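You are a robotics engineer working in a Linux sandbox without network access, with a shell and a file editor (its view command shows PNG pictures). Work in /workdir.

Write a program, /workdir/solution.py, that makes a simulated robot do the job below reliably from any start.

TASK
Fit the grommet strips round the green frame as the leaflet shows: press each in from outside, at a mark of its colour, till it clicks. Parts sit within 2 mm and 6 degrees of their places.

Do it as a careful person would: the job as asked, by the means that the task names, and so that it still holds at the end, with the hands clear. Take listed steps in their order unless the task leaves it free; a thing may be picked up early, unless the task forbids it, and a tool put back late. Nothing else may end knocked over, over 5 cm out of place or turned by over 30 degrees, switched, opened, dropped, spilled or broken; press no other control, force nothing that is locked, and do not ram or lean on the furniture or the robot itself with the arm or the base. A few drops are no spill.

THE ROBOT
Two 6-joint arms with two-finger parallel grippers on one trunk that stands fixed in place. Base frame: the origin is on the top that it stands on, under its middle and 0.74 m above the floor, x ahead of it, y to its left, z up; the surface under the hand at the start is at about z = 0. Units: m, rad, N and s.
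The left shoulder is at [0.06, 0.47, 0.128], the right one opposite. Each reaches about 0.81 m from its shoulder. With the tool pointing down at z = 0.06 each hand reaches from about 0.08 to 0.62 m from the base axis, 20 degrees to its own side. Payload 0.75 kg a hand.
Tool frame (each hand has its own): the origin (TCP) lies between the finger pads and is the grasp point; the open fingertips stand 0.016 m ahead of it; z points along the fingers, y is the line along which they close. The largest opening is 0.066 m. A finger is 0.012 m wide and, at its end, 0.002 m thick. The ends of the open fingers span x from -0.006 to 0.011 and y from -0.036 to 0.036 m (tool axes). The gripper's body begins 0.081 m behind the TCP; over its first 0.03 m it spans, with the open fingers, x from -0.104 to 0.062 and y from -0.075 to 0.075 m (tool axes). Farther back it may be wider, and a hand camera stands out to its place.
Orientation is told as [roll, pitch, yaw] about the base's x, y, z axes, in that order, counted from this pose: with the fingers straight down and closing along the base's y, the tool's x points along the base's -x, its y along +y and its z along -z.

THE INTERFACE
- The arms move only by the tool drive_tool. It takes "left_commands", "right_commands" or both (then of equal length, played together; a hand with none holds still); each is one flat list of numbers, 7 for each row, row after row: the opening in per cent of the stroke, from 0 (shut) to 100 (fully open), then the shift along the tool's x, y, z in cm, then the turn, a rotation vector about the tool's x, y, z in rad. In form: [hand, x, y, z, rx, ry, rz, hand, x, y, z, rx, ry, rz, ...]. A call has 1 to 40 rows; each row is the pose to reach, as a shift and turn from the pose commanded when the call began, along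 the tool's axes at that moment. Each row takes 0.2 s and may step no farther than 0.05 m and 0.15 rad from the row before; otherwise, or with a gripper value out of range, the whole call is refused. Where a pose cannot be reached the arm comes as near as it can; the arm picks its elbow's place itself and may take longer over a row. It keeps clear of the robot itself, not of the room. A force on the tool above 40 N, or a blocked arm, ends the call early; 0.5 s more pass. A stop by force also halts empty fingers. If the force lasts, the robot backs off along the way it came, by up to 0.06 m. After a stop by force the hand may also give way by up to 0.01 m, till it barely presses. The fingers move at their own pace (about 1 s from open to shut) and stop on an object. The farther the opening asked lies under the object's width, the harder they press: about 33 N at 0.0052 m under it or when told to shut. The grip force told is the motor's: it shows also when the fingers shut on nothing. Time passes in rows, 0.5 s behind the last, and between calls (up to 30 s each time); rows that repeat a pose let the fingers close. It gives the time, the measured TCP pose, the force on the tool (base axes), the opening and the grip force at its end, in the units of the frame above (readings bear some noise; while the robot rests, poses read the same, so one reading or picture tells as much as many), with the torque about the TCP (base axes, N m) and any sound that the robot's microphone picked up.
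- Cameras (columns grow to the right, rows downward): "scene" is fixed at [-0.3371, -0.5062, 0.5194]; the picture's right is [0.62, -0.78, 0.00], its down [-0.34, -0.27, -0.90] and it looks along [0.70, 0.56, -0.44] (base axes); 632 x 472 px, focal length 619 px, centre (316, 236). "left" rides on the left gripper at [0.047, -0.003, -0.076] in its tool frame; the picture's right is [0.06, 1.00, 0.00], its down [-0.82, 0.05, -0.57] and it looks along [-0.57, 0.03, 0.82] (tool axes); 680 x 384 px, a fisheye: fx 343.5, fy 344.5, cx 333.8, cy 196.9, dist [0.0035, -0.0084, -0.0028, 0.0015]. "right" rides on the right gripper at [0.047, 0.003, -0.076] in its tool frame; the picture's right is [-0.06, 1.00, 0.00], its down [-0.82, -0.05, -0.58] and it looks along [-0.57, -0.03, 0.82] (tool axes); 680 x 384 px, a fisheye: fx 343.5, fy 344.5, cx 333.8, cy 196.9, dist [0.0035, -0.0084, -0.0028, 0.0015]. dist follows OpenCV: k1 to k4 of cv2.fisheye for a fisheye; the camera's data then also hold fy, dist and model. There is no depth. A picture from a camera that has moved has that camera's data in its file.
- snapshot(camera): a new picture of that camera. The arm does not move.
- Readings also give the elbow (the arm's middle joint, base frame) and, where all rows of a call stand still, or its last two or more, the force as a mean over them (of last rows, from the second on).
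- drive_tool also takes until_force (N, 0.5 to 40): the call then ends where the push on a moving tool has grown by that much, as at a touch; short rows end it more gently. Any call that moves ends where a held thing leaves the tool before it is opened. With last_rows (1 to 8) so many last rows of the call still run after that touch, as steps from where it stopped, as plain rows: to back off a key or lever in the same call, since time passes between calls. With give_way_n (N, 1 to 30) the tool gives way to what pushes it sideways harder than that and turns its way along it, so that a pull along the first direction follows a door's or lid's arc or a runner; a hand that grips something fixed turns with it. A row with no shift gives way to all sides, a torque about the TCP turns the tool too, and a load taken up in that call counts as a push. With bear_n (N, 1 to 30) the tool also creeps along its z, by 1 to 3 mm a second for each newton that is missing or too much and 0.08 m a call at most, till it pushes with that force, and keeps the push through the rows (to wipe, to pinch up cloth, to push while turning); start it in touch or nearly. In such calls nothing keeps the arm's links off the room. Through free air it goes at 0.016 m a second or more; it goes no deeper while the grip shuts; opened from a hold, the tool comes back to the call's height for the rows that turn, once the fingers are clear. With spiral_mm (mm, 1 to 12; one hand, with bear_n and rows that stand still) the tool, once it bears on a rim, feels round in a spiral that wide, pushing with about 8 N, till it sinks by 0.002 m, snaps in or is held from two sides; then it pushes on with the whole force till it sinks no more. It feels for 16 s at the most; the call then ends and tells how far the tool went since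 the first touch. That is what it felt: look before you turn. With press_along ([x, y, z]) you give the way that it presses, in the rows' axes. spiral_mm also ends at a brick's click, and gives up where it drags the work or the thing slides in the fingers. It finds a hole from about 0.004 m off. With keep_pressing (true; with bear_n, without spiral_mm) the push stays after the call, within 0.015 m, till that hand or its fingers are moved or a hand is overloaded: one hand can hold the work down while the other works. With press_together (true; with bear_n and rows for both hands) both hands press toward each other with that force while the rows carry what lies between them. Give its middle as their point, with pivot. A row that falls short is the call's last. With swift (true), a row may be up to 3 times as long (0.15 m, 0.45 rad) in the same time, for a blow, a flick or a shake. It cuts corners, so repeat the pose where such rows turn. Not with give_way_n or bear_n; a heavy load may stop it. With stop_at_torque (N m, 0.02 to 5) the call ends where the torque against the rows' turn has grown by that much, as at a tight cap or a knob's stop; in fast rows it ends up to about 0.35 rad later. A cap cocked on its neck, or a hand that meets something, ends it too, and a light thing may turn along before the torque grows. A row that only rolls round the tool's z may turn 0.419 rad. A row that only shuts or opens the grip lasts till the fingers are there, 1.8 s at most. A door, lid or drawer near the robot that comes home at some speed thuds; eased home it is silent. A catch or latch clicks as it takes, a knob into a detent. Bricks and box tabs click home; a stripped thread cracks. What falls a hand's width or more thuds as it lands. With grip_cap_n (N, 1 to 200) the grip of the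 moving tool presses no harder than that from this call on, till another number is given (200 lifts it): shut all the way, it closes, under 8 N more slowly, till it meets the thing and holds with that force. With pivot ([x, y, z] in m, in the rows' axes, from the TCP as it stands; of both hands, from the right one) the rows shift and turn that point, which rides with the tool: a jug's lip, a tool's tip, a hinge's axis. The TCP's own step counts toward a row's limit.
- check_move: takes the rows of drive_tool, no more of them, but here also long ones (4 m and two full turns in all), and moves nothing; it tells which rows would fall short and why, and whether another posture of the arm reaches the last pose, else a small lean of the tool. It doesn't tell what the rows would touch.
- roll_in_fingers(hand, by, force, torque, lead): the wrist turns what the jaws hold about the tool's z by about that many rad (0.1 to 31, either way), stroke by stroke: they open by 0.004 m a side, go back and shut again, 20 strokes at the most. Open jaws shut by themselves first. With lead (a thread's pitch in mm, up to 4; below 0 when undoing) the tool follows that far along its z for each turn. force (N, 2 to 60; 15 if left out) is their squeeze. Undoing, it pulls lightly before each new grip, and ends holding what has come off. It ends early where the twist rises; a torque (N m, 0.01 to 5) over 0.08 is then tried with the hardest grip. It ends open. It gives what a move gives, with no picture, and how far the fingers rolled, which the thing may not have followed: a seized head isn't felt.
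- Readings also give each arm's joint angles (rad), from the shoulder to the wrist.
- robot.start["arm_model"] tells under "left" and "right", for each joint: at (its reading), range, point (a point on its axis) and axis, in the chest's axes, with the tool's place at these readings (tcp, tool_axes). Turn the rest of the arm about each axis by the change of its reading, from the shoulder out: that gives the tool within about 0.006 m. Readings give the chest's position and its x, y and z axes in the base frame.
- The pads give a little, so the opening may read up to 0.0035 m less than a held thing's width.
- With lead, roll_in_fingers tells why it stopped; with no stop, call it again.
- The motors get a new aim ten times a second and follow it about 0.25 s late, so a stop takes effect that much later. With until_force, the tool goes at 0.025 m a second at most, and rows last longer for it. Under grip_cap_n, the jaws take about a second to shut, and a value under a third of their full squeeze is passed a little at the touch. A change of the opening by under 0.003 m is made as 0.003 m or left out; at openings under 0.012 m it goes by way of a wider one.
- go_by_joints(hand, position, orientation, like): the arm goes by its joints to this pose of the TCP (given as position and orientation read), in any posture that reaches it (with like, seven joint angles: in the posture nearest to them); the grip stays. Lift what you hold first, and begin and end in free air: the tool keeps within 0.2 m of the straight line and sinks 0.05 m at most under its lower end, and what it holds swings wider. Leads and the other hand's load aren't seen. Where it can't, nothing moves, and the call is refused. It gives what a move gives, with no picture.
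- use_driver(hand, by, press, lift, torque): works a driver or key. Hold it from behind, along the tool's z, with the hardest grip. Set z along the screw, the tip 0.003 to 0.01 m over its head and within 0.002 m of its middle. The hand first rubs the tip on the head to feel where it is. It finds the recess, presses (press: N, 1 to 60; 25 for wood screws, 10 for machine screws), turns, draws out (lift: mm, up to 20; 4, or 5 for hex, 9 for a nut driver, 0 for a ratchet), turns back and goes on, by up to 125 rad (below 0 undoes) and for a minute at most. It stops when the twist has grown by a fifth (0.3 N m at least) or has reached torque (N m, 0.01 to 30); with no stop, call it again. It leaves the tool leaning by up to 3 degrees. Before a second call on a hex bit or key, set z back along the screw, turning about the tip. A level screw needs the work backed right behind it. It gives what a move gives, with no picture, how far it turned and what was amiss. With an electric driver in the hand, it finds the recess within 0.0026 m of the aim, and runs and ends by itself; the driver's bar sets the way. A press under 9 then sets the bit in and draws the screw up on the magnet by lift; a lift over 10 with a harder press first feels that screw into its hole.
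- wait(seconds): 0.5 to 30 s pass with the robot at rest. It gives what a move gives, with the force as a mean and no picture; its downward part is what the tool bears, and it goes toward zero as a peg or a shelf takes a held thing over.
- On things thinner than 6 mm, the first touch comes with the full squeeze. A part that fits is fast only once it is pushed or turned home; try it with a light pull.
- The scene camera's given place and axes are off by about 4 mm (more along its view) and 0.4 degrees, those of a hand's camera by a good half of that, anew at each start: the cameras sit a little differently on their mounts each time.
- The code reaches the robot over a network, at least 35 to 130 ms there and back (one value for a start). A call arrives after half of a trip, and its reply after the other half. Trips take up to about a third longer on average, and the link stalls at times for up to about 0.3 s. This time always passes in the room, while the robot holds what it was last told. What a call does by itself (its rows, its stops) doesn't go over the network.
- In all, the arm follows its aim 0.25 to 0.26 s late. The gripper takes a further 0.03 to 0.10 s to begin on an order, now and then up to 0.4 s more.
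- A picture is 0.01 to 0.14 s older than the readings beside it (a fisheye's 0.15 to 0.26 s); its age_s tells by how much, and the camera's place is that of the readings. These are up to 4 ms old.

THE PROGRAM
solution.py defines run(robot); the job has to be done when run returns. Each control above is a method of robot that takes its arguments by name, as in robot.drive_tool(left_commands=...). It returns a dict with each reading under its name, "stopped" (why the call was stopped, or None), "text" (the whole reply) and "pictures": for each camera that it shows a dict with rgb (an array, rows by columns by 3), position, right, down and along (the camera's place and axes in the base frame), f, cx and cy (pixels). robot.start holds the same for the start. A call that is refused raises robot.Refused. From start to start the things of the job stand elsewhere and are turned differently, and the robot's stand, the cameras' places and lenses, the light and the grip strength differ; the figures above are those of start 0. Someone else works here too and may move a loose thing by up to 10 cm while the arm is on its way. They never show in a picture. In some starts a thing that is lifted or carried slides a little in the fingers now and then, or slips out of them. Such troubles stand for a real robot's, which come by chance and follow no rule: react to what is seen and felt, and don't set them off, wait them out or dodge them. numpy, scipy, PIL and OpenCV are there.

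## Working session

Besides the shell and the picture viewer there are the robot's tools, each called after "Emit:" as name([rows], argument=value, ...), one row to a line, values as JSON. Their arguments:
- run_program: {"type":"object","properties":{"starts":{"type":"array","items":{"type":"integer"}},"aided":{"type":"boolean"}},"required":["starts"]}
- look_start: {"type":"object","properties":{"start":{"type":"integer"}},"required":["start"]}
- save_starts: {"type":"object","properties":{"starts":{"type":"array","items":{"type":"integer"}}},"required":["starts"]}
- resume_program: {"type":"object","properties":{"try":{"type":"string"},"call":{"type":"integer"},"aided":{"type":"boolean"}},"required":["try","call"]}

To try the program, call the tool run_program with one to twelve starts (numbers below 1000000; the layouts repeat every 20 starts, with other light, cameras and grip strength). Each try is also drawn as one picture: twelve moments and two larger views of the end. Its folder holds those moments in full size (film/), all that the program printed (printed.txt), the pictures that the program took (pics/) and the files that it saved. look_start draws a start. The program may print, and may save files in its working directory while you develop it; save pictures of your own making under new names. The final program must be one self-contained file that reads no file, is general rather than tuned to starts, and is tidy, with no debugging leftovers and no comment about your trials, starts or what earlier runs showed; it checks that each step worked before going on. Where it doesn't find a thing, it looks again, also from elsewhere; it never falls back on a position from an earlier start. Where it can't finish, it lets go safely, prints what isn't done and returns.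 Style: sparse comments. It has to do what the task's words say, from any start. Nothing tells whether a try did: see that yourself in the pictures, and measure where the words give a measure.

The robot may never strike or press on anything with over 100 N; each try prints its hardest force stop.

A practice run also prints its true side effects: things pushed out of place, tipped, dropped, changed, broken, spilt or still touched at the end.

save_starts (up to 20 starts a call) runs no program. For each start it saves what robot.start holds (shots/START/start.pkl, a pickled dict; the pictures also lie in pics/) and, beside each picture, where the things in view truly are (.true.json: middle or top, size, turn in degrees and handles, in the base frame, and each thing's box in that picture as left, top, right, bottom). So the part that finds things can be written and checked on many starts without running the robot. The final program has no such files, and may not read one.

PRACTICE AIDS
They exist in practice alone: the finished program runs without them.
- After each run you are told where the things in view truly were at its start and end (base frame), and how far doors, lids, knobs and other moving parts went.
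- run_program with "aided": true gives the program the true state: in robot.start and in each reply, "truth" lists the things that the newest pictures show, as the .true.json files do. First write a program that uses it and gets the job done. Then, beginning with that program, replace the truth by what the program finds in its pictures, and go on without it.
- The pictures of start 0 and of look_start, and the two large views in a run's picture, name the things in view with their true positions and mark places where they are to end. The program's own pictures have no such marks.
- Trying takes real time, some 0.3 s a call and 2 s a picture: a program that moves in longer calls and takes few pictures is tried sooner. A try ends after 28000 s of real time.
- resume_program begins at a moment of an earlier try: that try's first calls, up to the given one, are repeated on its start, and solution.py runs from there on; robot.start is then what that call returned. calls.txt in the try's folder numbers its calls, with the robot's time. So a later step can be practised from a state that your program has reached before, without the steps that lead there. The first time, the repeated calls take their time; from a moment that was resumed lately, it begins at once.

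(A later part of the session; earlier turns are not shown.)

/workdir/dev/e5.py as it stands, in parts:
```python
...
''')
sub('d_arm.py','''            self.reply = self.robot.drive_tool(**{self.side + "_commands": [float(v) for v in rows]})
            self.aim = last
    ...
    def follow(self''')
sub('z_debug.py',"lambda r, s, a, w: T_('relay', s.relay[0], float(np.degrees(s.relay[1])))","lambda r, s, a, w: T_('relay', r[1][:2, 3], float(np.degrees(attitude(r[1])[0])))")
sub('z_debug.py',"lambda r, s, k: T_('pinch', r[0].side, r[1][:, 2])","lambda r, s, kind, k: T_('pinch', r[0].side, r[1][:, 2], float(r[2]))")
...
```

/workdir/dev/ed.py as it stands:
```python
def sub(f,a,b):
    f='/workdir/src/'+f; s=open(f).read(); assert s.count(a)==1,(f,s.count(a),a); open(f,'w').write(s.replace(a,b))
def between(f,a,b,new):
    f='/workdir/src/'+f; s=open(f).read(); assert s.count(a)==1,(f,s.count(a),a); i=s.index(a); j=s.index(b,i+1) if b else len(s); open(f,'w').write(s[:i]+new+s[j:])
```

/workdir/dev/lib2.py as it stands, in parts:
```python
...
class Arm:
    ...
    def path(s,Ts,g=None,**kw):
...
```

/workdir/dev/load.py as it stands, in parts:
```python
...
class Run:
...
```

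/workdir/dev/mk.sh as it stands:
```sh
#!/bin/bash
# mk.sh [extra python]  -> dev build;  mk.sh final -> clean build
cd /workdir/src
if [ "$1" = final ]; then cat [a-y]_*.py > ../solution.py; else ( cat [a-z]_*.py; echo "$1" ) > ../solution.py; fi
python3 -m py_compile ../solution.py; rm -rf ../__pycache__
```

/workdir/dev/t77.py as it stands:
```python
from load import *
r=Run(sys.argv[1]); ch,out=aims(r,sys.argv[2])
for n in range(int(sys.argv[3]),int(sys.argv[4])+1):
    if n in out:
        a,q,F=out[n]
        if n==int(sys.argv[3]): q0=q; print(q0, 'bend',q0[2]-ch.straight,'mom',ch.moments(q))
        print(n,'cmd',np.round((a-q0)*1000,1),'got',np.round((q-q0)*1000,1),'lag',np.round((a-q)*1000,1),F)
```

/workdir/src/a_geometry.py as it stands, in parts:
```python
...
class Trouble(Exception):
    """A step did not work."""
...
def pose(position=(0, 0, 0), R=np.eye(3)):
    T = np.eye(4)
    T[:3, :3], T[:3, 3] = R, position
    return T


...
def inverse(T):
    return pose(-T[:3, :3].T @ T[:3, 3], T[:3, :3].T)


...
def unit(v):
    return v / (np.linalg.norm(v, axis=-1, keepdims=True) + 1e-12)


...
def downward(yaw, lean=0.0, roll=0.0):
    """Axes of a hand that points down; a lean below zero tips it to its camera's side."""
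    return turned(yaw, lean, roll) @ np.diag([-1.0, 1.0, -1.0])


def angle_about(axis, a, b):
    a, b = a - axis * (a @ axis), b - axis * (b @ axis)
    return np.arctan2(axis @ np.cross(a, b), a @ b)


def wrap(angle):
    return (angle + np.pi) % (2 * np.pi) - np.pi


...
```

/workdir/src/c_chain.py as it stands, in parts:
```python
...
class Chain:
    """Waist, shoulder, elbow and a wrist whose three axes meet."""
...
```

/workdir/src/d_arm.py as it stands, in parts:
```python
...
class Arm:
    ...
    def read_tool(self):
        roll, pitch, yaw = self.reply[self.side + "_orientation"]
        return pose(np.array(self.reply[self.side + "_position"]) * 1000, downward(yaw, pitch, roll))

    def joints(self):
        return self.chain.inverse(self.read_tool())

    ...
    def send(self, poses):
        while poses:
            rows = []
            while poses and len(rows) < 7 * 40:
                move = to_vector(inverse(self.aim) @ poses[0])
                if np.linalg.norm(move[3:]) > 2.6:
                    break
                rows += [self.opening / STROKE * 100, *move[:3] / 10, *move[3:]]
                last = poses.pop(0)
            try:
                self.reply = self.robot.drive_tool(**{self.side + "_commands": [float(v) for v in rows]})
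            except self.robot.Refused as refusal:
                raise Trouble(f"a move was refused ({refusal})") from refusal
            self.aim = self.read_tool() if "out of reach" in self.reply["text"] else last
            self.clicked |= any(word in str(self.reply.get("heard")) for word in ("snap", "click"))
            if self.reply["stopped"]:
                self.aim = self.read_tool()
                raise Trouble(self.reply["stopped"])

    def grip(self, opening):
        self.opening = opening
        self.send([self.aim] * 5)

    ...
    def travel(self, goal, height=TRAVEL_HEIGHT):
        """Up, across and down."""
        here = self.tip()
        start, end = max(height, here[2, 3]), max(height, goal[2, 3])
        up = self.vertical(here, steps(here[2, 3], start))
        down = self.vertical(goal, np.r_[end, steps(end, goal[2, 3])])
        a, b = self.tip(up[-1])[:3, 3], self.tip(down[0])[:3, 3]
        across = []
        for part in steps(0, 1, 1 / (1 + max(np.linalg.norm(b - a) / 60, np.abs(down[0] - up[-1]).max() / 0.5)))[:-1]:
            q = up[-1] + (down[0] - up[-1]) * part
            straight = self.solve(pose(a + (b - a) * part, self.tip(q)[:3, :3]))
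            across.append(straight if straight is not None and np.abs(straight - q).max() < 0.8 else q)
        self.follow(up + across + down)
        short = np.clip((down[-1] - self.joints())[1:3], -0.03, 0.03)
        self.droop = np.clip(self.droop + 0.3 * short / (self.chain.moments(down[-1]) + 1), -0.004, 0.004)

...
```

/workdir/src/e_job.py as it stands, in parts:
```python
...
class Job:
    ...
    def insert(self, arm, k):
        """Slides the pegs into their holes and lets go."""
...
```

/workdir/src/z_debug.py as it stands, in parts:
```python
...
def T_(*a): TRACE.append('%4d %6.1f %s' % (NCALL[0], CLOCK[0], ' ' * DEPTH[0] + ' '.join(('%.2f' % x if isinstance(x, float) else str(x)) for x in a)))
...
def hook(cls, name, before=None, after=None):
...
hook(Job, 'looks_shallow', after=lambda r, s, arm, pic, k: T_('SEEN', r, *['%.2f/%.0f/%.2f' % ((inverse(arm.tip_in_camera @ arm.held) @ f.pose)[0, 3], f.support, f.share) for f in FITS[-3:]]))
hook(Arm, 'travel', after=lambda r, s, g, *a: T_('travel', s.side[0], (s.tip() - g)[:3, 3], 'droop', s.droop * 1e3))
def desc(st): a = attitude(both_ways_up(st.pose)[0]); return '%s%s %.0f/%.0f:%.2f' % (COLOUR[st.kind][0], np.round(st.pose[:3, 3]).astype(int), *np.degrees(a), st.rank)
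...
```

```bash
cd /workdir && python3 - <<'E'
import sys; sys.path.insert(0,'dev')
from ed import *
sub('d_arm.py','''            try:
                self.reply = self.robot.drive_tool(**{self.side + "_commands": [float(v) for v in rows]})
            except self.robot.Refused as refusal:
                raise Trouble(f"a move was refused ({refusal})") from refusal
            self.aim = self.read_tool() if "out of reach" in self.reply["text"] else last
            self.clicked |= any(word in str(self.reply.get("heard")) for word in ("snap", "click"))
            if self.reply["stopped"]:
                self.aim = self.read_tool()
                raise Trouble(self.reply["stopped"])
''','''            self.call(self.robot.drive_tool, last, {self.side + "_commands": [float(v) for v in rows]})

    def call(self, control, aim, arguments):
        try:
            self.reply = control(**arguments)
        except self.robot.Refused as refusal:
            raise Trouble(f"a move was refused ({refusal})") from refusal
        self.aim = self.read_tool() if self.reply["stopped"] or "out of reach" in self.reply["text"] else aim
        self.clicked |= any(word in str(self.reply.get("heard")) for word in ("snap", "click"))
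        if self.reply["stopped"]:
            raise Trouble(self.reply["stopped"])

    def bend_elbow(self):
        """Brings an arm that is stretched out, or bent the other way, into the posture reckoned with."""
        read = np.array(self.reply[self.side + "_joint angles"])[Chain.joints]
        if read[2] < self.chain.straight + 0.13 or np.abs(wrap(read - self.joints())).max() > 0.2:
            here = self.read_tool()
            outward, yaw = (here[:3, 3] - self.chain.shoulder) * [1, 1, 0], angle_about(Z, X, -here[:3, 0])
            place = self.chain.shoulder * [1, 1, 0] + unit(outward) * min(np.linalg.norm(outward), 450) + Z * 240
            goal = pose(place, downward(yaw))
            self.call(self.robot.go_by_joints, goal,
                      dict(hand=self.side, position=(place / 1000).tolist(), orientation=[0.0, 0.0, float(yaw)],
                           like=np.insert(self.chain.inverse(goal), 2, 0).tolist()))
''')
sub('d_arm.py','''        """Up, across and down."""
''','''        """Up, across and down."""
        self.bend_elbow()
''')
sub('d_arm.py','''            rows = []
            while poses and len(rows) < 7 * 40:''','''            rows, last = [], self.aim
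            while poses and len(rows) < 7 * 40:''')
sub('z_debug.py',"hook(Arm, 'travel'","hook(Arm, 'call', after=lambda r, s, c, aim, a: 'like' in a and T_('BY_JOINTS', s.side, (s.read_tool() - aim)[:3, 3], s.reply[s.side + '_joint angles'], s.reply['text'][:400].replace('\\n', ' | ')))\nhook(Arm, 'travel'")
E
dev/mk.sh "PLACES = []"; awk '$1>=24 && $1<=262' runs/046_start146/trace.txt | grep -E "ways|plan_grip|INSERT|held|REL|advance.*F|press|PUSH|TROUBLE|SEEN|!!" | sed -n '/INSERT/,$p' | grep -vE "^ *[0-9]+ +[0-9.]+ {5,}advance" | cut -c1-150 | head -90
```

```text
  57  130.8  INSERT left 23
  59  136.0    held [-12.04  -0.02  -0.22] lean 0.53 lead -0.26 d [-0.06 -0.01 -0.11 -0.16 -1.19  0.12] 240.00 0.99
  63  143.3    held [-12.04  -0.02  -0.22] lean 0.53 lead -0.26 d [0. 0. 0. 0. 0. 0.] 246.00 1.00
  63  143.3   REL tips [-14.86   0.09  -0.08] [ 0.04 -0.24 -0.16] 
  65  146.3    held [-12.04  -0.02  -0.22] lean 0.53 lead -0.26 d [0. 0. 0. 0. 0. 0.] 246.00 1.00
  65  146.3   REL tips [-14.    -0.82   0.99] [ 0.1   0.23 -0.34] 
  67  149.2     press 2 0 x -4.21 [0.17 2.41] F [ 13.3 -16.7  -0.8]
  68  150.8     press 5 0 x -3.93 [0.15 2.84] F [ 13.9 -15.2  -1.4]
  69  152.6    press 0 0 x -3.74 [0.19 3.  ] F [-2.1  4.2 -3.6]
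  69  152.6   PUSH gap inf lead -0.26 lean 0.53
  72  158.2    held [-9.89  0.11 -2.96] lean 0.25 lead -0.50 d [-1.72 -0.02 -0.09  0.01 15.95  0.58] 258.00 1.00
  72  158.2   REL tips [-17.33   0.75  -0.32] [ 0.33 15.98  0.45] 
  72  158.2    TROUBLE come the left arm cannot reach its goal
  72  158.2  ways [('l', 0.5), ('l', 0.57)]
  76  167.2     held [-9.82  0.13 -3.17] lean 0.24 lead -0.38 d [-0.05 -0.02  0.17 -0.09  0.27 -0.04] 219.00 0.83
  80  175.8   ways [('l', 0.5), ('l', 0.57)]
  80  175.8    plan_grip b[164 -70   5] 120/-0:2.00 ('left', 0.5)
  89  193.4     held [-13.34  -0.    -0.7 ] lean 0.51 lead -0.99 d [ 1.59  0.05 -0.35 -0.07 -0.6   0.2 ] 216.00 0.91
  89  193.4  INSERT left 23
  91  198.4    held [-13.31   0.    -0.46] lean 0.52 lead -0.99 d [-0.04  0.   -0.1  -0.21 -0.63  0.03] 237.00 1.00
  95  205.9    held [-13.31   0.    -0.46] lean 0.52 lead -0.99 d [0. 0. 0. 0. 0. 0.] 237.00 1.00
  95  205.9   REL tips [-15.05   0.96  -0.71] [-0.04 -0.29  0.11] 
  97  208.8    held [-13.31   0.    -0.46] lean 0.52 lead -0.99 d [0. 0. 0. 0. 0. 0.] 237.00 1.00
  97  208.8   REL tips [-15.59   0.77   1.14] [ 0.02 -0.3   0.05] 
  99  211.8    held [-13.31   0.    -0.46] lean 0.52 lead -0.99 d [0. 0. 0. 0. 0. 0.] 237.00 1.00
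  99  211.8   REL tips [-13.98   0.15   1.18] [-0.03 -0.01 -0.27] 
 101  214.8     press 2 0 x -5.39 [-0.3   1.58] F [ 13.4 -17.9  -2.1]
 102  216.3     press 5 0 x -4.05 [0.05 2.5 ] F [ 13.6 -14.4  -1.1]
 103  217.5     press 5 -0.50 x -3.96 [0.08 2.6 ] F [ 12.6 -14.3  -1.9]
 104  219.3    press 0 0 x -3.53 [0.09 2.95] F [ 2.3 -4.1  0.3]
 104  219.3   PUSH gap inf lead -0.99 lean 0.52
 107  225.1    held [-11.01   0.18  -3.82] lean 0.21 lead -1.39 d [-1.65 -0.03 -0.12  0.08 17.46  0.76] 264.00 1.00
 107  225.1   REL tips [-17.54  -0.77  -1.23] [-0.03 17.31  0.71] 
 107  225.1    TROUBLE come the left arm cannot reach its goal
 107  225.1  ways [('l', 0.5), ('l', 0.57)]
 111  234.3     held [-10.93   0.2   -4.11] lean 0.21 lead -1.24 d [-0.06 -0.02  0.23 -0.14  0.28 -0.02] 246.00 0.93
 115  243.4   ways [('l', 0.5), ('l', 0.57)]
 115  243.4    plan_grip b[164 -70   5] 120/-0:2.00 ('left', 0.5)
 127  268.0     held [-13.49  -0.08  -0.08] lean 0.50 lead -1.68 d [ 1.42  0.01 -0.69 -0.24 -0.02 -0.26] 216.00 0.91
 129  271.7     held [-13.48  -0.07   0.  ] lean 0.50 lead -1.67 d [-0.01  0.   -0.02  0.01 -0.23  0.03] 213.00 0.91
 133  279.8    plan_grip b[164 -70   5] 120/-0:2.00 ('left', 0.5)
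 143  296.6     held [-13.17  -0.07  -0.05] lean 0.51 lead -1.30 d [ 1.54  0.04 -0.56 -0.08 -0.77 -0.12] 216.00 0.91
 145  300.3     held [-13.17  -0.06  -0.18] lean 0.51 lead -1.31 d [-0.   -0.    0.03  0.02  0.43  0.03] 216.00 0.91
 149  308.6    plan_grip b[164 -70   5] 120/-0:2.00 ('left', 0.5)
 157  322.3     held [-11.56  -0.02   0.48] lean 0.51 lead -0.68 d [ 1.41  0.03 -1.    0.19 -0.69  0.07] 222.00 0.91
 157  322.3  INSERT left 23
 159  327.2    held [-11.5   -0.     0.69] lean 0.52 lead -0.68 d [-0.05 -0.01 -0.1  -0.3  -0.54  0.07] 243.00 1.00
 163  335.5    held [-11.5   -0.     0.69] lean 0.52 lead -0.68 d [0. 0. 0. 0. 0. 0.] 240.00 1.00
 163  335.5   REL tips [-15.23   0.16   0.41] [ 0.03  0.04 -0.16] 
 165  338.4     press 2 0 x -5.46 [-0.36  1.65] F [ 14.  -16.5  -2.1]
 166  340.0     press 5 0 x -3.22 [-0.11  1.96] F [ 12.7 -13.   -2. ]
 167  341.8    press 0 0 x -3.12 [-0.13  2.14] F [-0.3  1.1 -3.2]
 167  341.8   PUSH gap 3.21 lead -0.68 lean 0.52
 168  341.8   SEEN True -0.04/10/0.43 4.16/23/0.88 4.16/23/0.88
 169  345.0   TROUBLE insert the pegs do not go far enough in with this grip
 169  345.0  ways [('l', 0.5), ('l', 0.57)]
 173  353.4     held [-10.45   0.07  -0.91] lean 0.33 lead -1.13 d [-1.07 -0.01 -0.37  0.13 10.77  0.36] 228.00 1.00
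 177  361.6   ways [('l', 0.5), ('l', 0.57)]
 177  361.6    plan_grip b[164 -70   5] 120/-0:2.00 ('left', 0.5)
 190  388.8     held [-12.04   0.04  -0.33] lean 0.51 lead -0.39 d [ 1.69  0.05 -0.74  0.11 -0.64  0.4 ] 216.00 0.91
 190  388.8  INSERT left 23
 192  393.7    held [-12.02   0.04  -0.01] lean 0.53 lead -0.40 d [-0.03  0.01 -0.13 -0.26 -0.87  0.03] 243.00 0.99
 196  401.1    held [-12.02   0.04  -0.01] lean 0.53 lead -0.40 d [0. 0. 0. 0. 0. 0.] 246.00 1.00
 196  401.1   REL tips [-14.79  -0.28   3.14] [ 0.07 -0.23 -0.04] 
 198  404.1    held [-12.02   0.04  -0.01] lean 0.53 lead -0.40 d [0. 0. 0. 0. 0. 0.] 246.00 1.00
 198  404.1   REL tips [-14.87   1.11   2.07] [ 0.05 -0.02 -0.2 ] 
 200  407.1    held [-12.02   0.04  -0.01] lean 0.53 lead -0.40 d [0. 0. 0. 0. 0. 0.] 246.00 1.00
 200  407.1   REL tips [-14.31   0.66   2.47] [-0.04 -0.21 -0.11] 
 202  410.1    held [-12.02   0.04  -0.01] lean 0.53 lead -0.40 d [0. 0. 0. 0. 0. 0.] 246.00 1.00
 202  410.1   REL tips [-15.08  -0.36   2.33] [ 0.01 -0.17 -0.05] 
 204  413.0     press 2 0 x -3.25 [0.42 0.31] F [ 13.  -15.8  -1.3]
 205  414.4    press 0 0 x -3.31 [0.46 1.18] F [ 3.8 -6.5  0.1]
 205  414.4   PUSH gap 3.25 lead -0.40 lean 0.53
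 206  414.4   SEEN True 0.28/9/0.35 4.53/23/1.00 4.54/23/0.88
 207  417.5   TROUBLE insert the pegs do not go far enough in with this grip
 207  417.5  ways [('l', 0.5), ('l', 0.57)]
 211  426.0     held [-11.92   0.1   -0.34] lean 0.51 lead -0.35 d [-0.09 -0.01  0.1   0.19  1.08  0.26] 216.00 0.90
 215  433.4   ways [('l', 0.5), ('l', 0.57)]
 215  433.4    plan_grip b[164 -70   5] 120/-0:2.00 ('left', 0.5)
 225  450.5     held [-12.84  -0.06  -0.1 ] lean 0.50 lead -1.27 d [ 1.34  0.02 -0.47 -0.11  0.32 -0.2 ] 213.00 0.90
 227  454.3     held [-12.83  -0.04  -0.04] lean 0.50 lead -1.27 d [-0.01 -0.01 -0.02  0.07 -0.13  0.07] 213.00 0.90
 231  462.3    plan_grip b[164 -70   5] 120/-0:2.00 ('left', 0.5)
 239  476.3     held [-12.92  -0.    -0.28] lean 0.51 lead -1.05 d [ 1.42  0.02 -0.23 -0.15 -0.07  0.05] 216.00 0.90
 239  476.3  INSERT left 23
 241  481.3    held [-12.88   0.02   0.27] lean 0.53 lead -1.14 d [-0.03 -0.   -0.27 -0.18 -1.24  0.07] 237.00 0.99
 245  488.6    held [-12.88   0.02   0.27] lean 0.53 lead -1.14 d [0. 0. 0. 0. 0. 0.] 240.00 1.00
 245  488.6   REL tips [-12.81   1.23   1.81] [ 0.02  0.01 -0.39] 
 247  491.6    held [-12.88   0.02   0.27] lean 0.53 lead -1.14 d [0. 0. 0. 0. 0. 0.] 240.00 1.00
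 247  491.6   REL tips [-16.17  -0.96   1.2 ] [-0.03  0.08 -0.1 ] 
 249  494.7     press 5 0 x -3.79 [ 0.53 -0.77] F [ 10.4 -11.3  -1.2]
```

Emit:
run_program(starts=[51,17])

```text
start 51: the program ran to its end; ended at 54 s after 24 calls; force stops 0; side effects: none; picture: runs/047_start51/film.png
truly, at the start (base frame, m): frame jig middle [0.34, 0.259, 0.049], turned -90.0 degrees; short grommet strip middle [0.255, -0.363, 0.013], turned -92.0 degrees; short grommet strip middle [0.258, -0.301, 0.013], turned -92.0 degrees; medium grommet strip middle [0.313, -0.366, 0.013], turned -92.0 degrees; medium grommet strip middle [0.316, -0.304, 0.013], turned -92.0 degrees; long grommet strip middle [0.371, -0.357, 0.013], turned -92.0 degrees; long grommet strip middle [0.374, -0.275, 0.013], turned -92.0 degrees; long grommet strip middle [0.378, -0.193, 0.013], turned -92.0 degrees; long grommet strip middle [0.416, -0.359, 0.013], turned -92.0 degrees; long grommet strip middle [0.419, -0.277, 0.013], turned -92.0 degrees; long grommet strip middle [0.423, -0.195, 0.013], turned -92.0 degrees; medium grommet strip middle [0.318, -0.242, 0.013], turned -92.0 degrees; medium grommet strip middle [0.321, -0.18, 0.013], turned -92.0 degrees; short grommet strip middle [0.26, -0.239, 0.013], turned -92.0 degrees; short grommet strip middle [0.263, -0.177, 0.013], turned -92.0 degrees; grommet strip board middle [0.326, -0.273, 0.006], turned -92.0 degrees
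truly, at the end (base frame, m): frame jig middle [0.34, 0.259, 0.049], turned -90.0 degrees; short grommet strip middle [0.255, -0.363, 0.013], turned -92.0 degrees; short grommet strip middle [0.258, -0.301, 0.013], turned -92.0 degrees; medium grommet strip middle [0.313, -0.366, 0.013], turned -92.0 degrees; medium grommet strip middle [0.316, -0.304, 0.013], turned -92.0 degrees; long grommet strip middle [0.371, -0.357, 0.013], turned -92.0 degrees; long grommet strip middle [0.374, -0.275, 0.013], turned -92.0 degrees; long grommet strip middle [0.378, -0.193, 0.013], turned -92.0 degrees; long grommet strip middle [0.416, -0.359, 0.013], turned -92.0 degrees; long grommet strip middle [0.419, -0.277, 0.013], turned -92.0 degrees; long grommet strip middle [0.423, -0.195, 0.013], turned -92.0 degrees; medium grommet strip middle [0.318, -0.242, 0.013], turned -92.0 degrees; medium grommet strip middle [0.321, -0.18, 0.013], turned -92.0 degrees; short grommet strip middle [0.26, -0.239, 0.013], turned -92.0 degrees; short grommet strip middle [0.263, -0.177, 0.013], turned -92.0 degrees; grommet strip board middle [0.326, -0.273, 0.006], turned -92.0 degrees
calls 24 sim 54.1 real 37 cpu 6 done 0 troubles 0

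start 17: the program ran to its end; ended at 59 s after 24 calls; force stops 0; side effects: none; picture: runs/047_start17/film.png
truly, at the start (base frame, m): frame jig middle [0.34, 0.309, 0.049], turned -90.0 degrees; short grommet strip middle [0.258, -0.313, 0.013], turned -90.0 degrees; short grommet strip middle [0.258, -0.251, 0.013], turned -90.0 degrees; medium grommet strip middle [0.316, -0.313, 0.013], turned -90.0 degrees; medium grommet strip middle [0.316, -0.251, 0.013], turned -90.0 degrees; long grommet strip middle [0.373, -0.302, 0.013], turned -90.0 degrees; long grommet strip middle [0.373, -0.22, 0.013], turned -90.0 degrees; long grommet strip middle [0.373, -0.138, 0.013], turned -90.0 degrees; long grommet strip middle [0.418, -0.302, 0.013], turned -90.0 degrees; long grommet strip middle [0.418, -0.22, 0.013], turned -90.0 degrees; long grommet strip middle [0.418, -0.138, 0.013], turned -90.0 degrees; medium grommet strip middle [0.316, -0.189, 0.013], turned -90.0 degrees; medium grommet strip middle [0.316, -0.127, 0.013], turned -90.0 degrees; short grommet strip middle [0.258, -0.189, 0.013], turned -90.0 degrees; short grommet strip middle [0.258, -0.127, 0.013], turned -90.0 degrees; grommet strip board middle [0.325, -0.22, 0.006], turned -90.0 degrees
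truly, at the end (base frame, m): frame jig middle [0.34, 0.309, 0.049], turned -90.0 degrees; short grommet strip middle [0.258, -0.313, 0.013], turned -90.0 degrees; short grommet strip middle [0.258, -0.251, 0.013], turned -90.0 degrees; medium grommet strip middle [0.316, -0.313, 0.013], turned -90.0 degrees; medium grommet strip middle [0.316, -0.251, 0.013], turned -90.0 degrees; long grommet strip middle [0.373, -0.302, 0.013], turned -90.0 degrees; long grommet strip middle [0.373, -0.22, 0.013], turned -90.0 degrees; long grommet strip middle [0.373, -0.138, 0.013], turned -90.0 degrees; long grommet strip middle [0.418, -0.302, 0.013], turned -90.0 degrees; long grommet strip middle [0.418, -0.22, 0.013], turned -90.0 degrees; long grommet strip middle [0.418, -0.138, 0.013], turned -90.0 degrees; medium grommet strip middle [0.316, -0.189, 0.013], turned -90.0 degrees; medium grommet strip middle [0.316, -0.127, 0.013], turned -90.0 degrees; short grommet strip middle [0.258, -0.189, 0.013], turned -90.0 degrees; short grommet strip middle [0.258, -0.127, 0.013], turned -90.0 degrees; grommet strip board middle [0.325, -0.22, 0.006], turned -90.0 degrees
calls 24 sim 58.8 real 39 cpu 6 done 0 troubles 0
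```

```bash
cd /workdir && grep -E "BY_JOINTS|travel|!!" runs/047_start51/trace.txt | cut -c1-560 | head -14;  grep -E "BY_JOINTS|travel l|!!" runs/047_start17/trace.txt | cut -c1-200 | head -8
```

```text
   1    3.0  travel r [ 0.63 -1.05 -0.98] droop [-0.18 -0.05]
   2    4.8   BY_JOINTS left [  0.52  -1.33 -18.3 ] [1.114, 0.367, 0.0, 1.089, 0.002, 1.735, 1.103] t: 4.8 | left_position: [0.2594, 0.065, 0.2217] | left_orientation: [0.042, 0.023, -0.009] | left_force: [3.8, -7.3, 0.9] | left_torque: [0.12, -0.05, 0.03] | left_gripper_width: 0.066 | left_finger_force: 0.0 | left_joint angles: [1.114, 0.367, 0.0, 1.089, 0.002, 1.735, 1.103] | left_elbow: [0.1318, 0.3239, 0.3869] | right_position: [0.2923, -0.3185, 0.2049] | right_orientation: [-0.004, 0.005, 0.897] | right_force: [
   3    7.0  travel l [ -0.07   0.8  -11.82] droop [-0.73 -0.68]
   5   10.4  travel l [-0.81 -0.19 -5.86] droop [-1.16 -0.91]
   7   12.5  travel l [-1.47  2.33 -9.07] droop [-1.53 -1.66]
   9   17.7  travel l [ 0.25  0.44 -2.77] droop [-1.83 -1.74]
  11   22.2  travel l [-0.78  1.16 -6.39] droop [-1.94 -2.71]
  13   27.6  travel l [1.47 0.17 0.47] droop [-2.15 -2.44]
  14   31.6  travel r [ 0.46 -0.97 -6.95] droop [-0.72 -0.07]
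  16   35.5  travel r [-0.01 -1.62 -3.98] droop [-0.87 -0.37]
  18   40.9  travel r [ 0.85 -1.77 -5.47] droop [-1.16 -0.63]
  20   44.8  travel r [0.37 1.38 1.98] droop [-1.17 -0.2 ]
  22   49.6  travel r [-1.23 -0.92 -0.87] droop [-1.07 -0.56]
  24   54.1 travel r [-0.58  0.03  1.11] droop [-0.7  -0.66]
   2    5.6   BY_JOINTS left [  1.44  -2.06 -14.  ] [0.97, 0.361, 0.0, 1.084, 0.002, 1.731, 0.965] t: 5.6 | left_position: [0.3153, 0.0966, 0.226] | left_orientation: [0.028, 0.021, -0.004] | left_for
   3    7.5  travel l [ -0.06   0.21 -10.34] droop [-0.71 -0.42]
   5   11.2  travel l [ 0.46  1.08 -5.44] droop [-1.15 -0.7 ]
   7   13.5  travel l [-0.55  1.12 -8.42] droop [-1.8  -0.86]
   9   19.2  travel l [-1.36  0.52 -3.39] droop [-2.08 -1.17]
  11   23.9  travel l [-1.73  0.58 -4.9 ] droop [-2.24 -1.7 ]
  13   28.8  travel l [-0.08  0.23 -1.42] droop [-2.46 -1.8 ]
```

```bash
cd /workdir && for d in 043_start51 044_start148 044_start141 044_start151; do echo $d; grep -E "travel l" runs/$d/trace.txt | head -7 | cut -c1-100; done; python3 - <<'E'
import sys; sys.path.insert(0,'/workdir/dev')
from load import *
r=Run('047_start51'); print(r.call[2][4]['text'][-700:]); print(r.call[2][4].keys())
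E
```

```text
043_start51
   2    6.4  travel l [ 22.67 -64.14  -1.49] droop [-1.12  1.84]
   4   11.5  travel l [-2.2   2.87  0.88] droop [-0.62  0.91]
   6   13.9  travel l [-0.8   3.96 -2.64] droop [-0.39 -0.3 ]
   8   19.1  travel l [-0.86  0.73  0.59] droop [ 0.01 -0.84]
  10   23.6  travel l [-0.76  1.14 -4.25] droop [ 0.16 -2.3 ]
  12   29.0  travel l [1.61 0.2  2.45] droop [ 0.54 -2.12]
  40   98.3    travel l [ 0.31 -1.15 -1.67] droop [ 0.31 -1.78]
044_start148
   2    6.9  travel l [-1.   -0.39 -0.2 ] droop [ 0.05 -0.16]
   4   10.2  travel l [-0.63  1.51  0.24] droop [ 0.35 -0.67]
   6   12.4  travel l [-0.55  2.09 -4.19] droop [ 0.35 -1.58]
   8   18.0  travel l [-1.   -0.57  1.36] droop [ 0.6  -1.62]
  10   22.5  travel l [ 0.13  0.14 -5.38] droop [ 0.3  -1.83]
  12   27.3  travel l [ 1.37 -0.43  1.43] droop [ 0.53 -1.73]
  40   97.8    travel l [ 1.    0.09 -3.2 ] droop [ 0.26 -1.5 ]
044_start141
   2    5.9  travel l [ 0.59  0.42 -1.28] droop [-0.16  0.12]
   4    9.3  travel l [-1.06  0.72 -0.07] droop [-0.09 -0.02]
   6   11.7  travel l [ 0.26  1.48 -2.02] droop [-0.14 -0.32]
   8   17.3  travel l [-1.21 -0.85  0.62] droop [ 0.09 -0.52]
  10   21.8  travel l [-1.51 -1.28 -4.86] droop [-0.29 -0.41]
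  12   26.6  travel l [-0.05 -0.13 -0.19] droop [-0.04 -0.65]
  41   99.7    travel l [ 0.93 -0.19 -2.21] droop [-0.21 -0.56]
044_start151
   2    5.8  travel l [ 0.32 -0.19 -0.18] droop [-0.18  0.39]
   4    9.7  travel l [-2.01  0.56  0.52] droop [-0.07  0.24]
   6   11.9  travel l [-1.13  2.21 -1.76] droop [-0.05 -0.16]
   8   17.0  travel l [-0.33  0.39 -0.04] droop [ 0.13 -0.48]
  10   21.5  travel l [-1.38 -0.3  -4.4 ] droop [-0.19 -0.28]
  12   26.9  travel l [ 0.14  1.2  -0.67] droop [ 0.24 -0.78]
  40   95.9    travel l [ 0.05  1.55 -2.  ] droop [ 0.19 -1.02]
eft_position: [0.2594, 0.065, 0.2217]
left_orientation: [0.042, 0.023, -0.009]
left_force: [3.8, -7.3, 0.9]
left_torque: [0.12, -0.05, 0.03]
left_gripper_width: 0.066
left_finger_force: 0.0
left_joint angles: [1.114, 0.367, 0.0, 1.089, 0.002, 1.735, 1.103]
left_elbow: [0.1318, 0.3239, 0.3869]
right_position: [0.2923, -0.3185, 0.2049]
right_orientation: [-0.004, 0.005, 0.897]
right_force: [5.3, 2.6, 3.2]
right_torque: [-0.08, 0.02, -0.1]
right_gripper_width: 0.066
right_finger_force: 0.1
right_joint angles: [0.581, -0.262, 0.0, 1.929, -0.005, 1.482, -0.316]
right_elbow: [0.0431, -0.4809, 0.4329]
chest position: [0.0, 0.0, 0.1279]
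chest axes: [[1.0, 0.0, 0.0], [0.0, 1.0, 0.0], [0.0, 0.0, 1.0]]
dict_keys(['stopped', 'text', 't', 'left_position', 'left_orientation', 'left_force', 'left_torque', 'left_gripper_width', 'left_finger_force', 'left_joint angles', 'left_elbow', 'right_position', 'right_orientation', 'right_force', 'right_torque', 'right_gripper_width', 'right_finger_force', 'right_joint angles', 'right_elbow', 'chest position', 'chest axes', 'pictures'])
```

```bash
cd /workdir && python3 - <<'E'
import sys; sys.path.insert(0,'dev')
from ed import *
between('d_arm.py','''            goal = pose(place, downward(yaw))''','''    def grip(self''','''            like = np.insert(self.chain.inverse(pose(place, downward(yaw))), 2, 0)
            self.call(self.robot.go_by_joints, None, hand=self.side, position=(place / 1000).tolist(),
                      orientation=[0.0, 0.0, float(yaw)], like=like.tolist())

''')
between('d_arm.py','''            self.call(self.robot.drive_tool''','''    def bend_elbow''','''            self.call(self.robot.drive_tool, last, **{self.side + "_commands": [float(v) for v in rows]})

    def call(self, control, aim, **arguments):
        """Makes a move; the next one counts from `aim` if it was reached, else from the measured pose."""
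        try:
            self.reply = control(**arguments)
        except self.robot.Refused as refusal:
            raise Trouble(f"a move was refused ({refusal})") from refusal
        reached = aim is not None and not self.reply["stopped"] and "out of reach" not in self.reply["text"]
        self.aim = aim if reached else self.read_tool()
        self.clicked |= any(word in str(self.reply.get("heard")) for word in ("snap", "click"))
        if self.reply["stopped"]:
            raise Trouble(self.reply["stopped"])

''')
between('z_debug.py',"hook(Arm, 'call'","hook(Arm, 'travel'","hook(Arm, 'call', after=lambda r, s, c, aim, **a: 'like' in a and T_('BY_JOINTS', s.side, s.reply[s.side + '_joint angles']))\n")
E
cd dev; for p in "046_start146 61 69" "046_start146 161 167" "046_start146 246 252" "044_start146 58 70"; do set -- $p; echo $p; awk -v a=$2 -v b=$3 '$1>=a && $1<=b' ../runs/$1/trace.txt | grep -E "come|advance|press|REL" | cut -c1-110; python3 t77.py $1 left $2 $3 2>&1 | tail -9 | cut -c1-170; done
```

```text
046_start146 61 69
  61  140.7   come [-0.62 -1.12 -2.73] trim [ 2 -7  6 -2 -6 -2]
  62  143.3   come [-0.18  0.24 -0.25] trim [ 3 -9  9 -5 -7  2]
  63  143.3   REL tips [-14.86   0.09  -0.08] [ 0.04 -0.24 -0.16] 
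  64  146.3   come [ 0.51 -0.69 -0.28] trim [ 3 -6  3 -4 -2  3]
  65  146.3   REL tips [-14.    -0.82   0.99] [ 0.1   0.23 -0.34] 
  66  147.6     advance [-1.16 -0.2  -0.1 ] F [ 11.2 -15.5  -1.1]
  67  149.2     press 2 0 x -4.21 [0.17 2.41] F [ 13.3 -16.7  -0.8]
  68  150.8     press 5 0 x -3.93 [0.15 2.84] F [ 13.9 -15.2  -1.4]
  69  152.6    press 0 0 x -3.74 [0.19 3.  ] F [-2.1  4.2 -3.6]
[ 0.97  0.77  0.91 -0.35  1.05 -2.39] bend 0.7155727377488478 mom [9.39 4.22]
61 cmd [  6.2 -25.1   9.2  -3.9  -6.7   1.9] got [0. 0. 0. 0. 0. 0.] lag [  6.2 -25.1   9.2  -3.9  -6.7   1.9] [ 10.4 -15.   -0.1]
62 cmd [ 13.9 -51.6  49.8 -11.1 -24.2  11.7] got [  6.7 -24.6  36.4  -2.5 -15.1   3.6] lag [  7.2 -27.1  13.4  -8.6  -9.1   8.1] [ 10.3 -14.3  -0.2]
64 cmd [ 14.9 -55.2  53.3 -14.5 -25.6  16.6] got [  7.6 -35.4  55.2  -9.8 -27.7   9.6] lag [  7.3 -19.8  -1.9  -4.7   2.1   7. ] [  9.9 -15.1   0.5]
66 cmd [ 23.  -78.6  95.4 -21.4 -36.8  34.3] got [ 14.  -53.8  87.7 -13.6 -36.1  27.4] lag [  9.1 -24.8   7.7  -7.8  -0.7   6.9] [ 11.2 -15.5  -1.1]
67 cmd [ 37.  -93.9 125.5 -23.3 -44.3  45.5] got [ 18.4 -72.6 116.6 -21.8 -53.6  44.6] lag [ 18.6 -21.4   8.9  -1.5   9.3   1. ] [ 13.3 -16.7  -0.8]
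68 cmd [ 49.7 -91.9 124.9 -18.1 -39.3  44.7] got [ 20.1 -74.1 119.1 -27.2 -54.2  43.1] lag [ 29.7 -17.7   5.8   9.1  14.9   1.6] [ 13.9 -15.2  -1.4]
69 cmd [ 23.1 -81.8 120.  -31.3 -56.7  45.7] got [ 20.6 -74.1 119.  -28.2 -53.2  42.5] lag [ 2.5 -7.7  0.9 -3.1 -3.4  3.2] [-2.1  4.2 -3.6]
046_start146 161 167
 161  332.9   come [-0.58 -0.8  -1.37] trim [ 3 -5  7 -7 -5  1]
 162  335.5   come [-0.27  0.35  0.19] trim [ 3 -5  8 -7 -5  3]
 163  335.5   REL tips [-15.23   0.16   0.41] [ 0.03  0.04 -0.16] 
 164  336.8     advance [-0.84 -0.14  0.11] F [ 10.3 -13.7  -0.4]
 165  338.4     press 2 0 x -5.46 [-0.36  1.65] F [ 14.  -16.5  -2.1]
 166  340.0     press 5 0 x -3.22 [-0.11  1.96] F [ 12.7 -13.   -2. ]
 167  341.8    press 0 0 x -3.12 [-0.13  2.14] F [-0.3  1.1 -3.2]
[ 0.97  0.77  0.9  -0.34  1.06 -2.4 ] bend 0.7048795761587395 mom [9.4  4.22]
161 cmd [  7.2 -25.    9.8  -9.   -6.7   5.4] got [0. 0. 0. 0. 0. 0.] lag [  7.2 -25.    9.8  -9.   -6.7   5.4] [ 11.3 -14.7  -1.4]
162 cmd [ 15.9 -49.6  51.5 -21.2 -24.3  18.6] got [  9.  -24.2  40.7 -12.8 -18.7  11.1] lag [  6.9 -25.3  10.8  -8.4  -5.6   7.4] [ 10.  -14.8  -0.2]
164 cmd [ 24.1 -78.3 102.7 -29.  -41.9  38.1] got [ 16.  -51.5  88.8 -20.1 -35.7  27.2] lag [  8.1 -26.8  14.   -8.9  -6.3  10.9] [ 10.3 -13.7  -0.4]
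165 cmd [ 38.1 -93.7 133.1 -30.8 -49.5  49.3] got [ 19.4 -65.8 114.1 -32.8 -54.3  49.5] lag [ 18.7 -27.9  19.    2.    4.8  -0.2] [ 14.  -16.5  -2.1]
166 cmd [ 50.8 -91.7 132.4 -25.7 -44.4  48.5] got [ 22.6 -72.7 125.4 -35.9 -56.6  48.4] lag [ 28.2 -19.    7.   10.2  12.2   0. ] [ 12.7 -13.   -2. ]
167 cmd [ 25.6 -82.  130.9 -42.5 -61.4  51.3] got [ 22.9 -72.6 125.4 -36.4 -56.2  46.4] lag [ 2.7 -9.3  5.5 -6.1 -5.2  4.9] [-0.3  1.1 -3.2]
046_start146 246 252
 246  491.6   come [-1.58 -0.83  0.27] trim [ 4 -5 11 -9 -3  7]
 247  491.6   REL tips [-16.17  -0.96   1.2 ] [-0.03  0.08 -0.1 ] 
 248  492.9     advance [-2.01 -0.67  0.12] F [ 13.3 -16.1  -2.1]
 249  494.7     press 5 0 x -3.79 [ 0.53 -0.77] F [ 10.4 -11.3  -1.2]
 250  496.1     press 2 0 x -0.97 [ 0.11 -0.76] F [ 12.  -15.7  -1.3]
 251  497.5    press 0 0 x -1.01 [ 0.12 -0.18] F [ 4.  -5.8  0. ]
[ 0.98  0.74  0.95 -0.36  1.03 -2.38] bend 0.752694149493153 mom [9.3  4.22]
246 cmd [  9.3 -24.1  11.  -11.   -4.1  13.9] got [0. 0. 0. 0. 0. 0.] lag [  9.3 -24.1  11.  -11.   -4.1  13.9] [ 10.5 -14.5  -0.4]
248 cmd [ 18.5 -51.3  60.2 -18.6 -20.7  33.4] got [  8.2 -28.6  53.8 -11.6 -25.6  24.1] lag [ 10.3 -22.7   6.4  -7.    5.    9.3] [ 13.3 -16.1  -2.1]
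249 cmd [ 39.5 -47.2  57.9  -9.8 -11.7  31.6] got [ 14.  -31.5  58.2  -9.5 -15.1  32. ] lag [ 25.4 -15.8  -0.4  -0.3   3.4  -0.4] [ 10.4 -11.3  -1.2]
250 cmd [ 32.5 -66.7  90.4 -20.6 -28.1  44.7] got [ 17.1 -48.1  91.  -17.9 -36.1  38.9] lag [ 15.3 -18.6  -0.6  -2.7   8.    5.8] [ 12.  -15.7  -1.3]
251 cmd [ 21.1 -55.   94.4 -27.1 -38.9  46. ] got [ 17.5 -50.   96.1 -20.6 -41.8  43.3] lag [ 3.7 -5.  -1.7 -6.5  2.9  2.7] [ 4.  -5.8  0. ]
044_start146 58 70
  58  129.9     press 5 0 x -4.98 [-0.38  2.91] F [ 6.5 -1.6 -6. ]
  59  131.7    press 0 0 x -4.74 [-0.33  3.19] F [-6.3 10.6 -6.9]
  60  134.7   come [-0.63 -0.77  0.23] trim [ 2 -3 -3 -4  0  2]
  61  137.3   come [-0.52 -0.89  0.18] trim [ 3 -4 -1 -6 -1  3]
  62  137.3   REL tips [-16.89  -0.97  -1.34] [-0.08 14.61  0.98] 
  62  137.3    TROUBLE come the left arm cannot reach its goal
  67  149.5    come [ 2.88  1.33 -1.25] trim [ 3 -1 -4  6  2 -3]
  68  151.3     advance [ 1.18 -1.11  5.  ] F [ 0.  -4.8 11. ]
60 cmd [  -6.1   37.3 -100.5    6.4   50.3  -32.6] got [ -13.9   62.3 -108.3   14.8   53.3  -42.8] lag [  7.8 -25.    7.8  -8.4  -3.   10.2] [ 12.4 -16.9   1. ]
61 cmd [ -1.8  22.9 -76.1   2.7  41.3 -23. ] got [-10.9  48.7 -86.4  13.2  47.  -32.9] lag [  9.1 -25.8  10.3 -10.6  -5.7   9.9] [  9.4 -11.6  -0.8]
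63 cmd [ -10.9   65.4 -246.3   29.4  194.7  -79.9] got [ -10.2   64.5 -247.5   34.3  198.1  -77.8] lag [-0.7  0.9  1.1 -4.8 -3.4 -2. ] [-7.5 10.5 -3.1]
64 cmd [ -10.9   65.4 -246.3   29.4  194.7  -79.9] got [ -10.2   65.2 -248.9   34.   199.   -77. ] lag [-0.7  0.2  2.5 -4.5 -4.2 -2.8] [-8.2  9.6 -2.5]
65 cmd [445.9  29.9 101.3  97.2 211.4 710.5] got [448.3  24.8  93.5  95.7 212.7 705.5] lag [-2.4  5.1  7.8  1.5 -1.3  5. ] [-0.3 -1.7  3.9]
67 cmd [448.3  37.6 120.3  88.  183.6 718.2] got [440.9  29.1 116.5  84.1 183.2 717.1] lag [7.4 8.5 3.8 3.9 0.4 1. ] [ 0.4 -1.7  3.6]
68 cmd [451.7  59.1 143.8  90.9 136.8 725.5] got [447.1  48.8 128.   75.3 149.  726.9] lag [  4.6  10.3  15.8  15.7 -12.2  -1.4] [ 0.  -4.8 11. ]
69 cmd [451.7  59.1 143.8  90.9 136.8 725.5] got [446.6  48.6 128.5  75.7 145.7 726.5] lag [ 5.1 10.6 15.2 15.3 -8.9 -0.9] [-0.2 -3.7  0.5]
70 cmd [446.6  -7.1  72.8  82.7 232.3 703.4] got [445.7   8.   97.4  75.1 220.6 709. ] lag [  0.9 -15.1 -24.6   7.6  11.7  -5.6] [-0.3 -1.1 -4.2]
```

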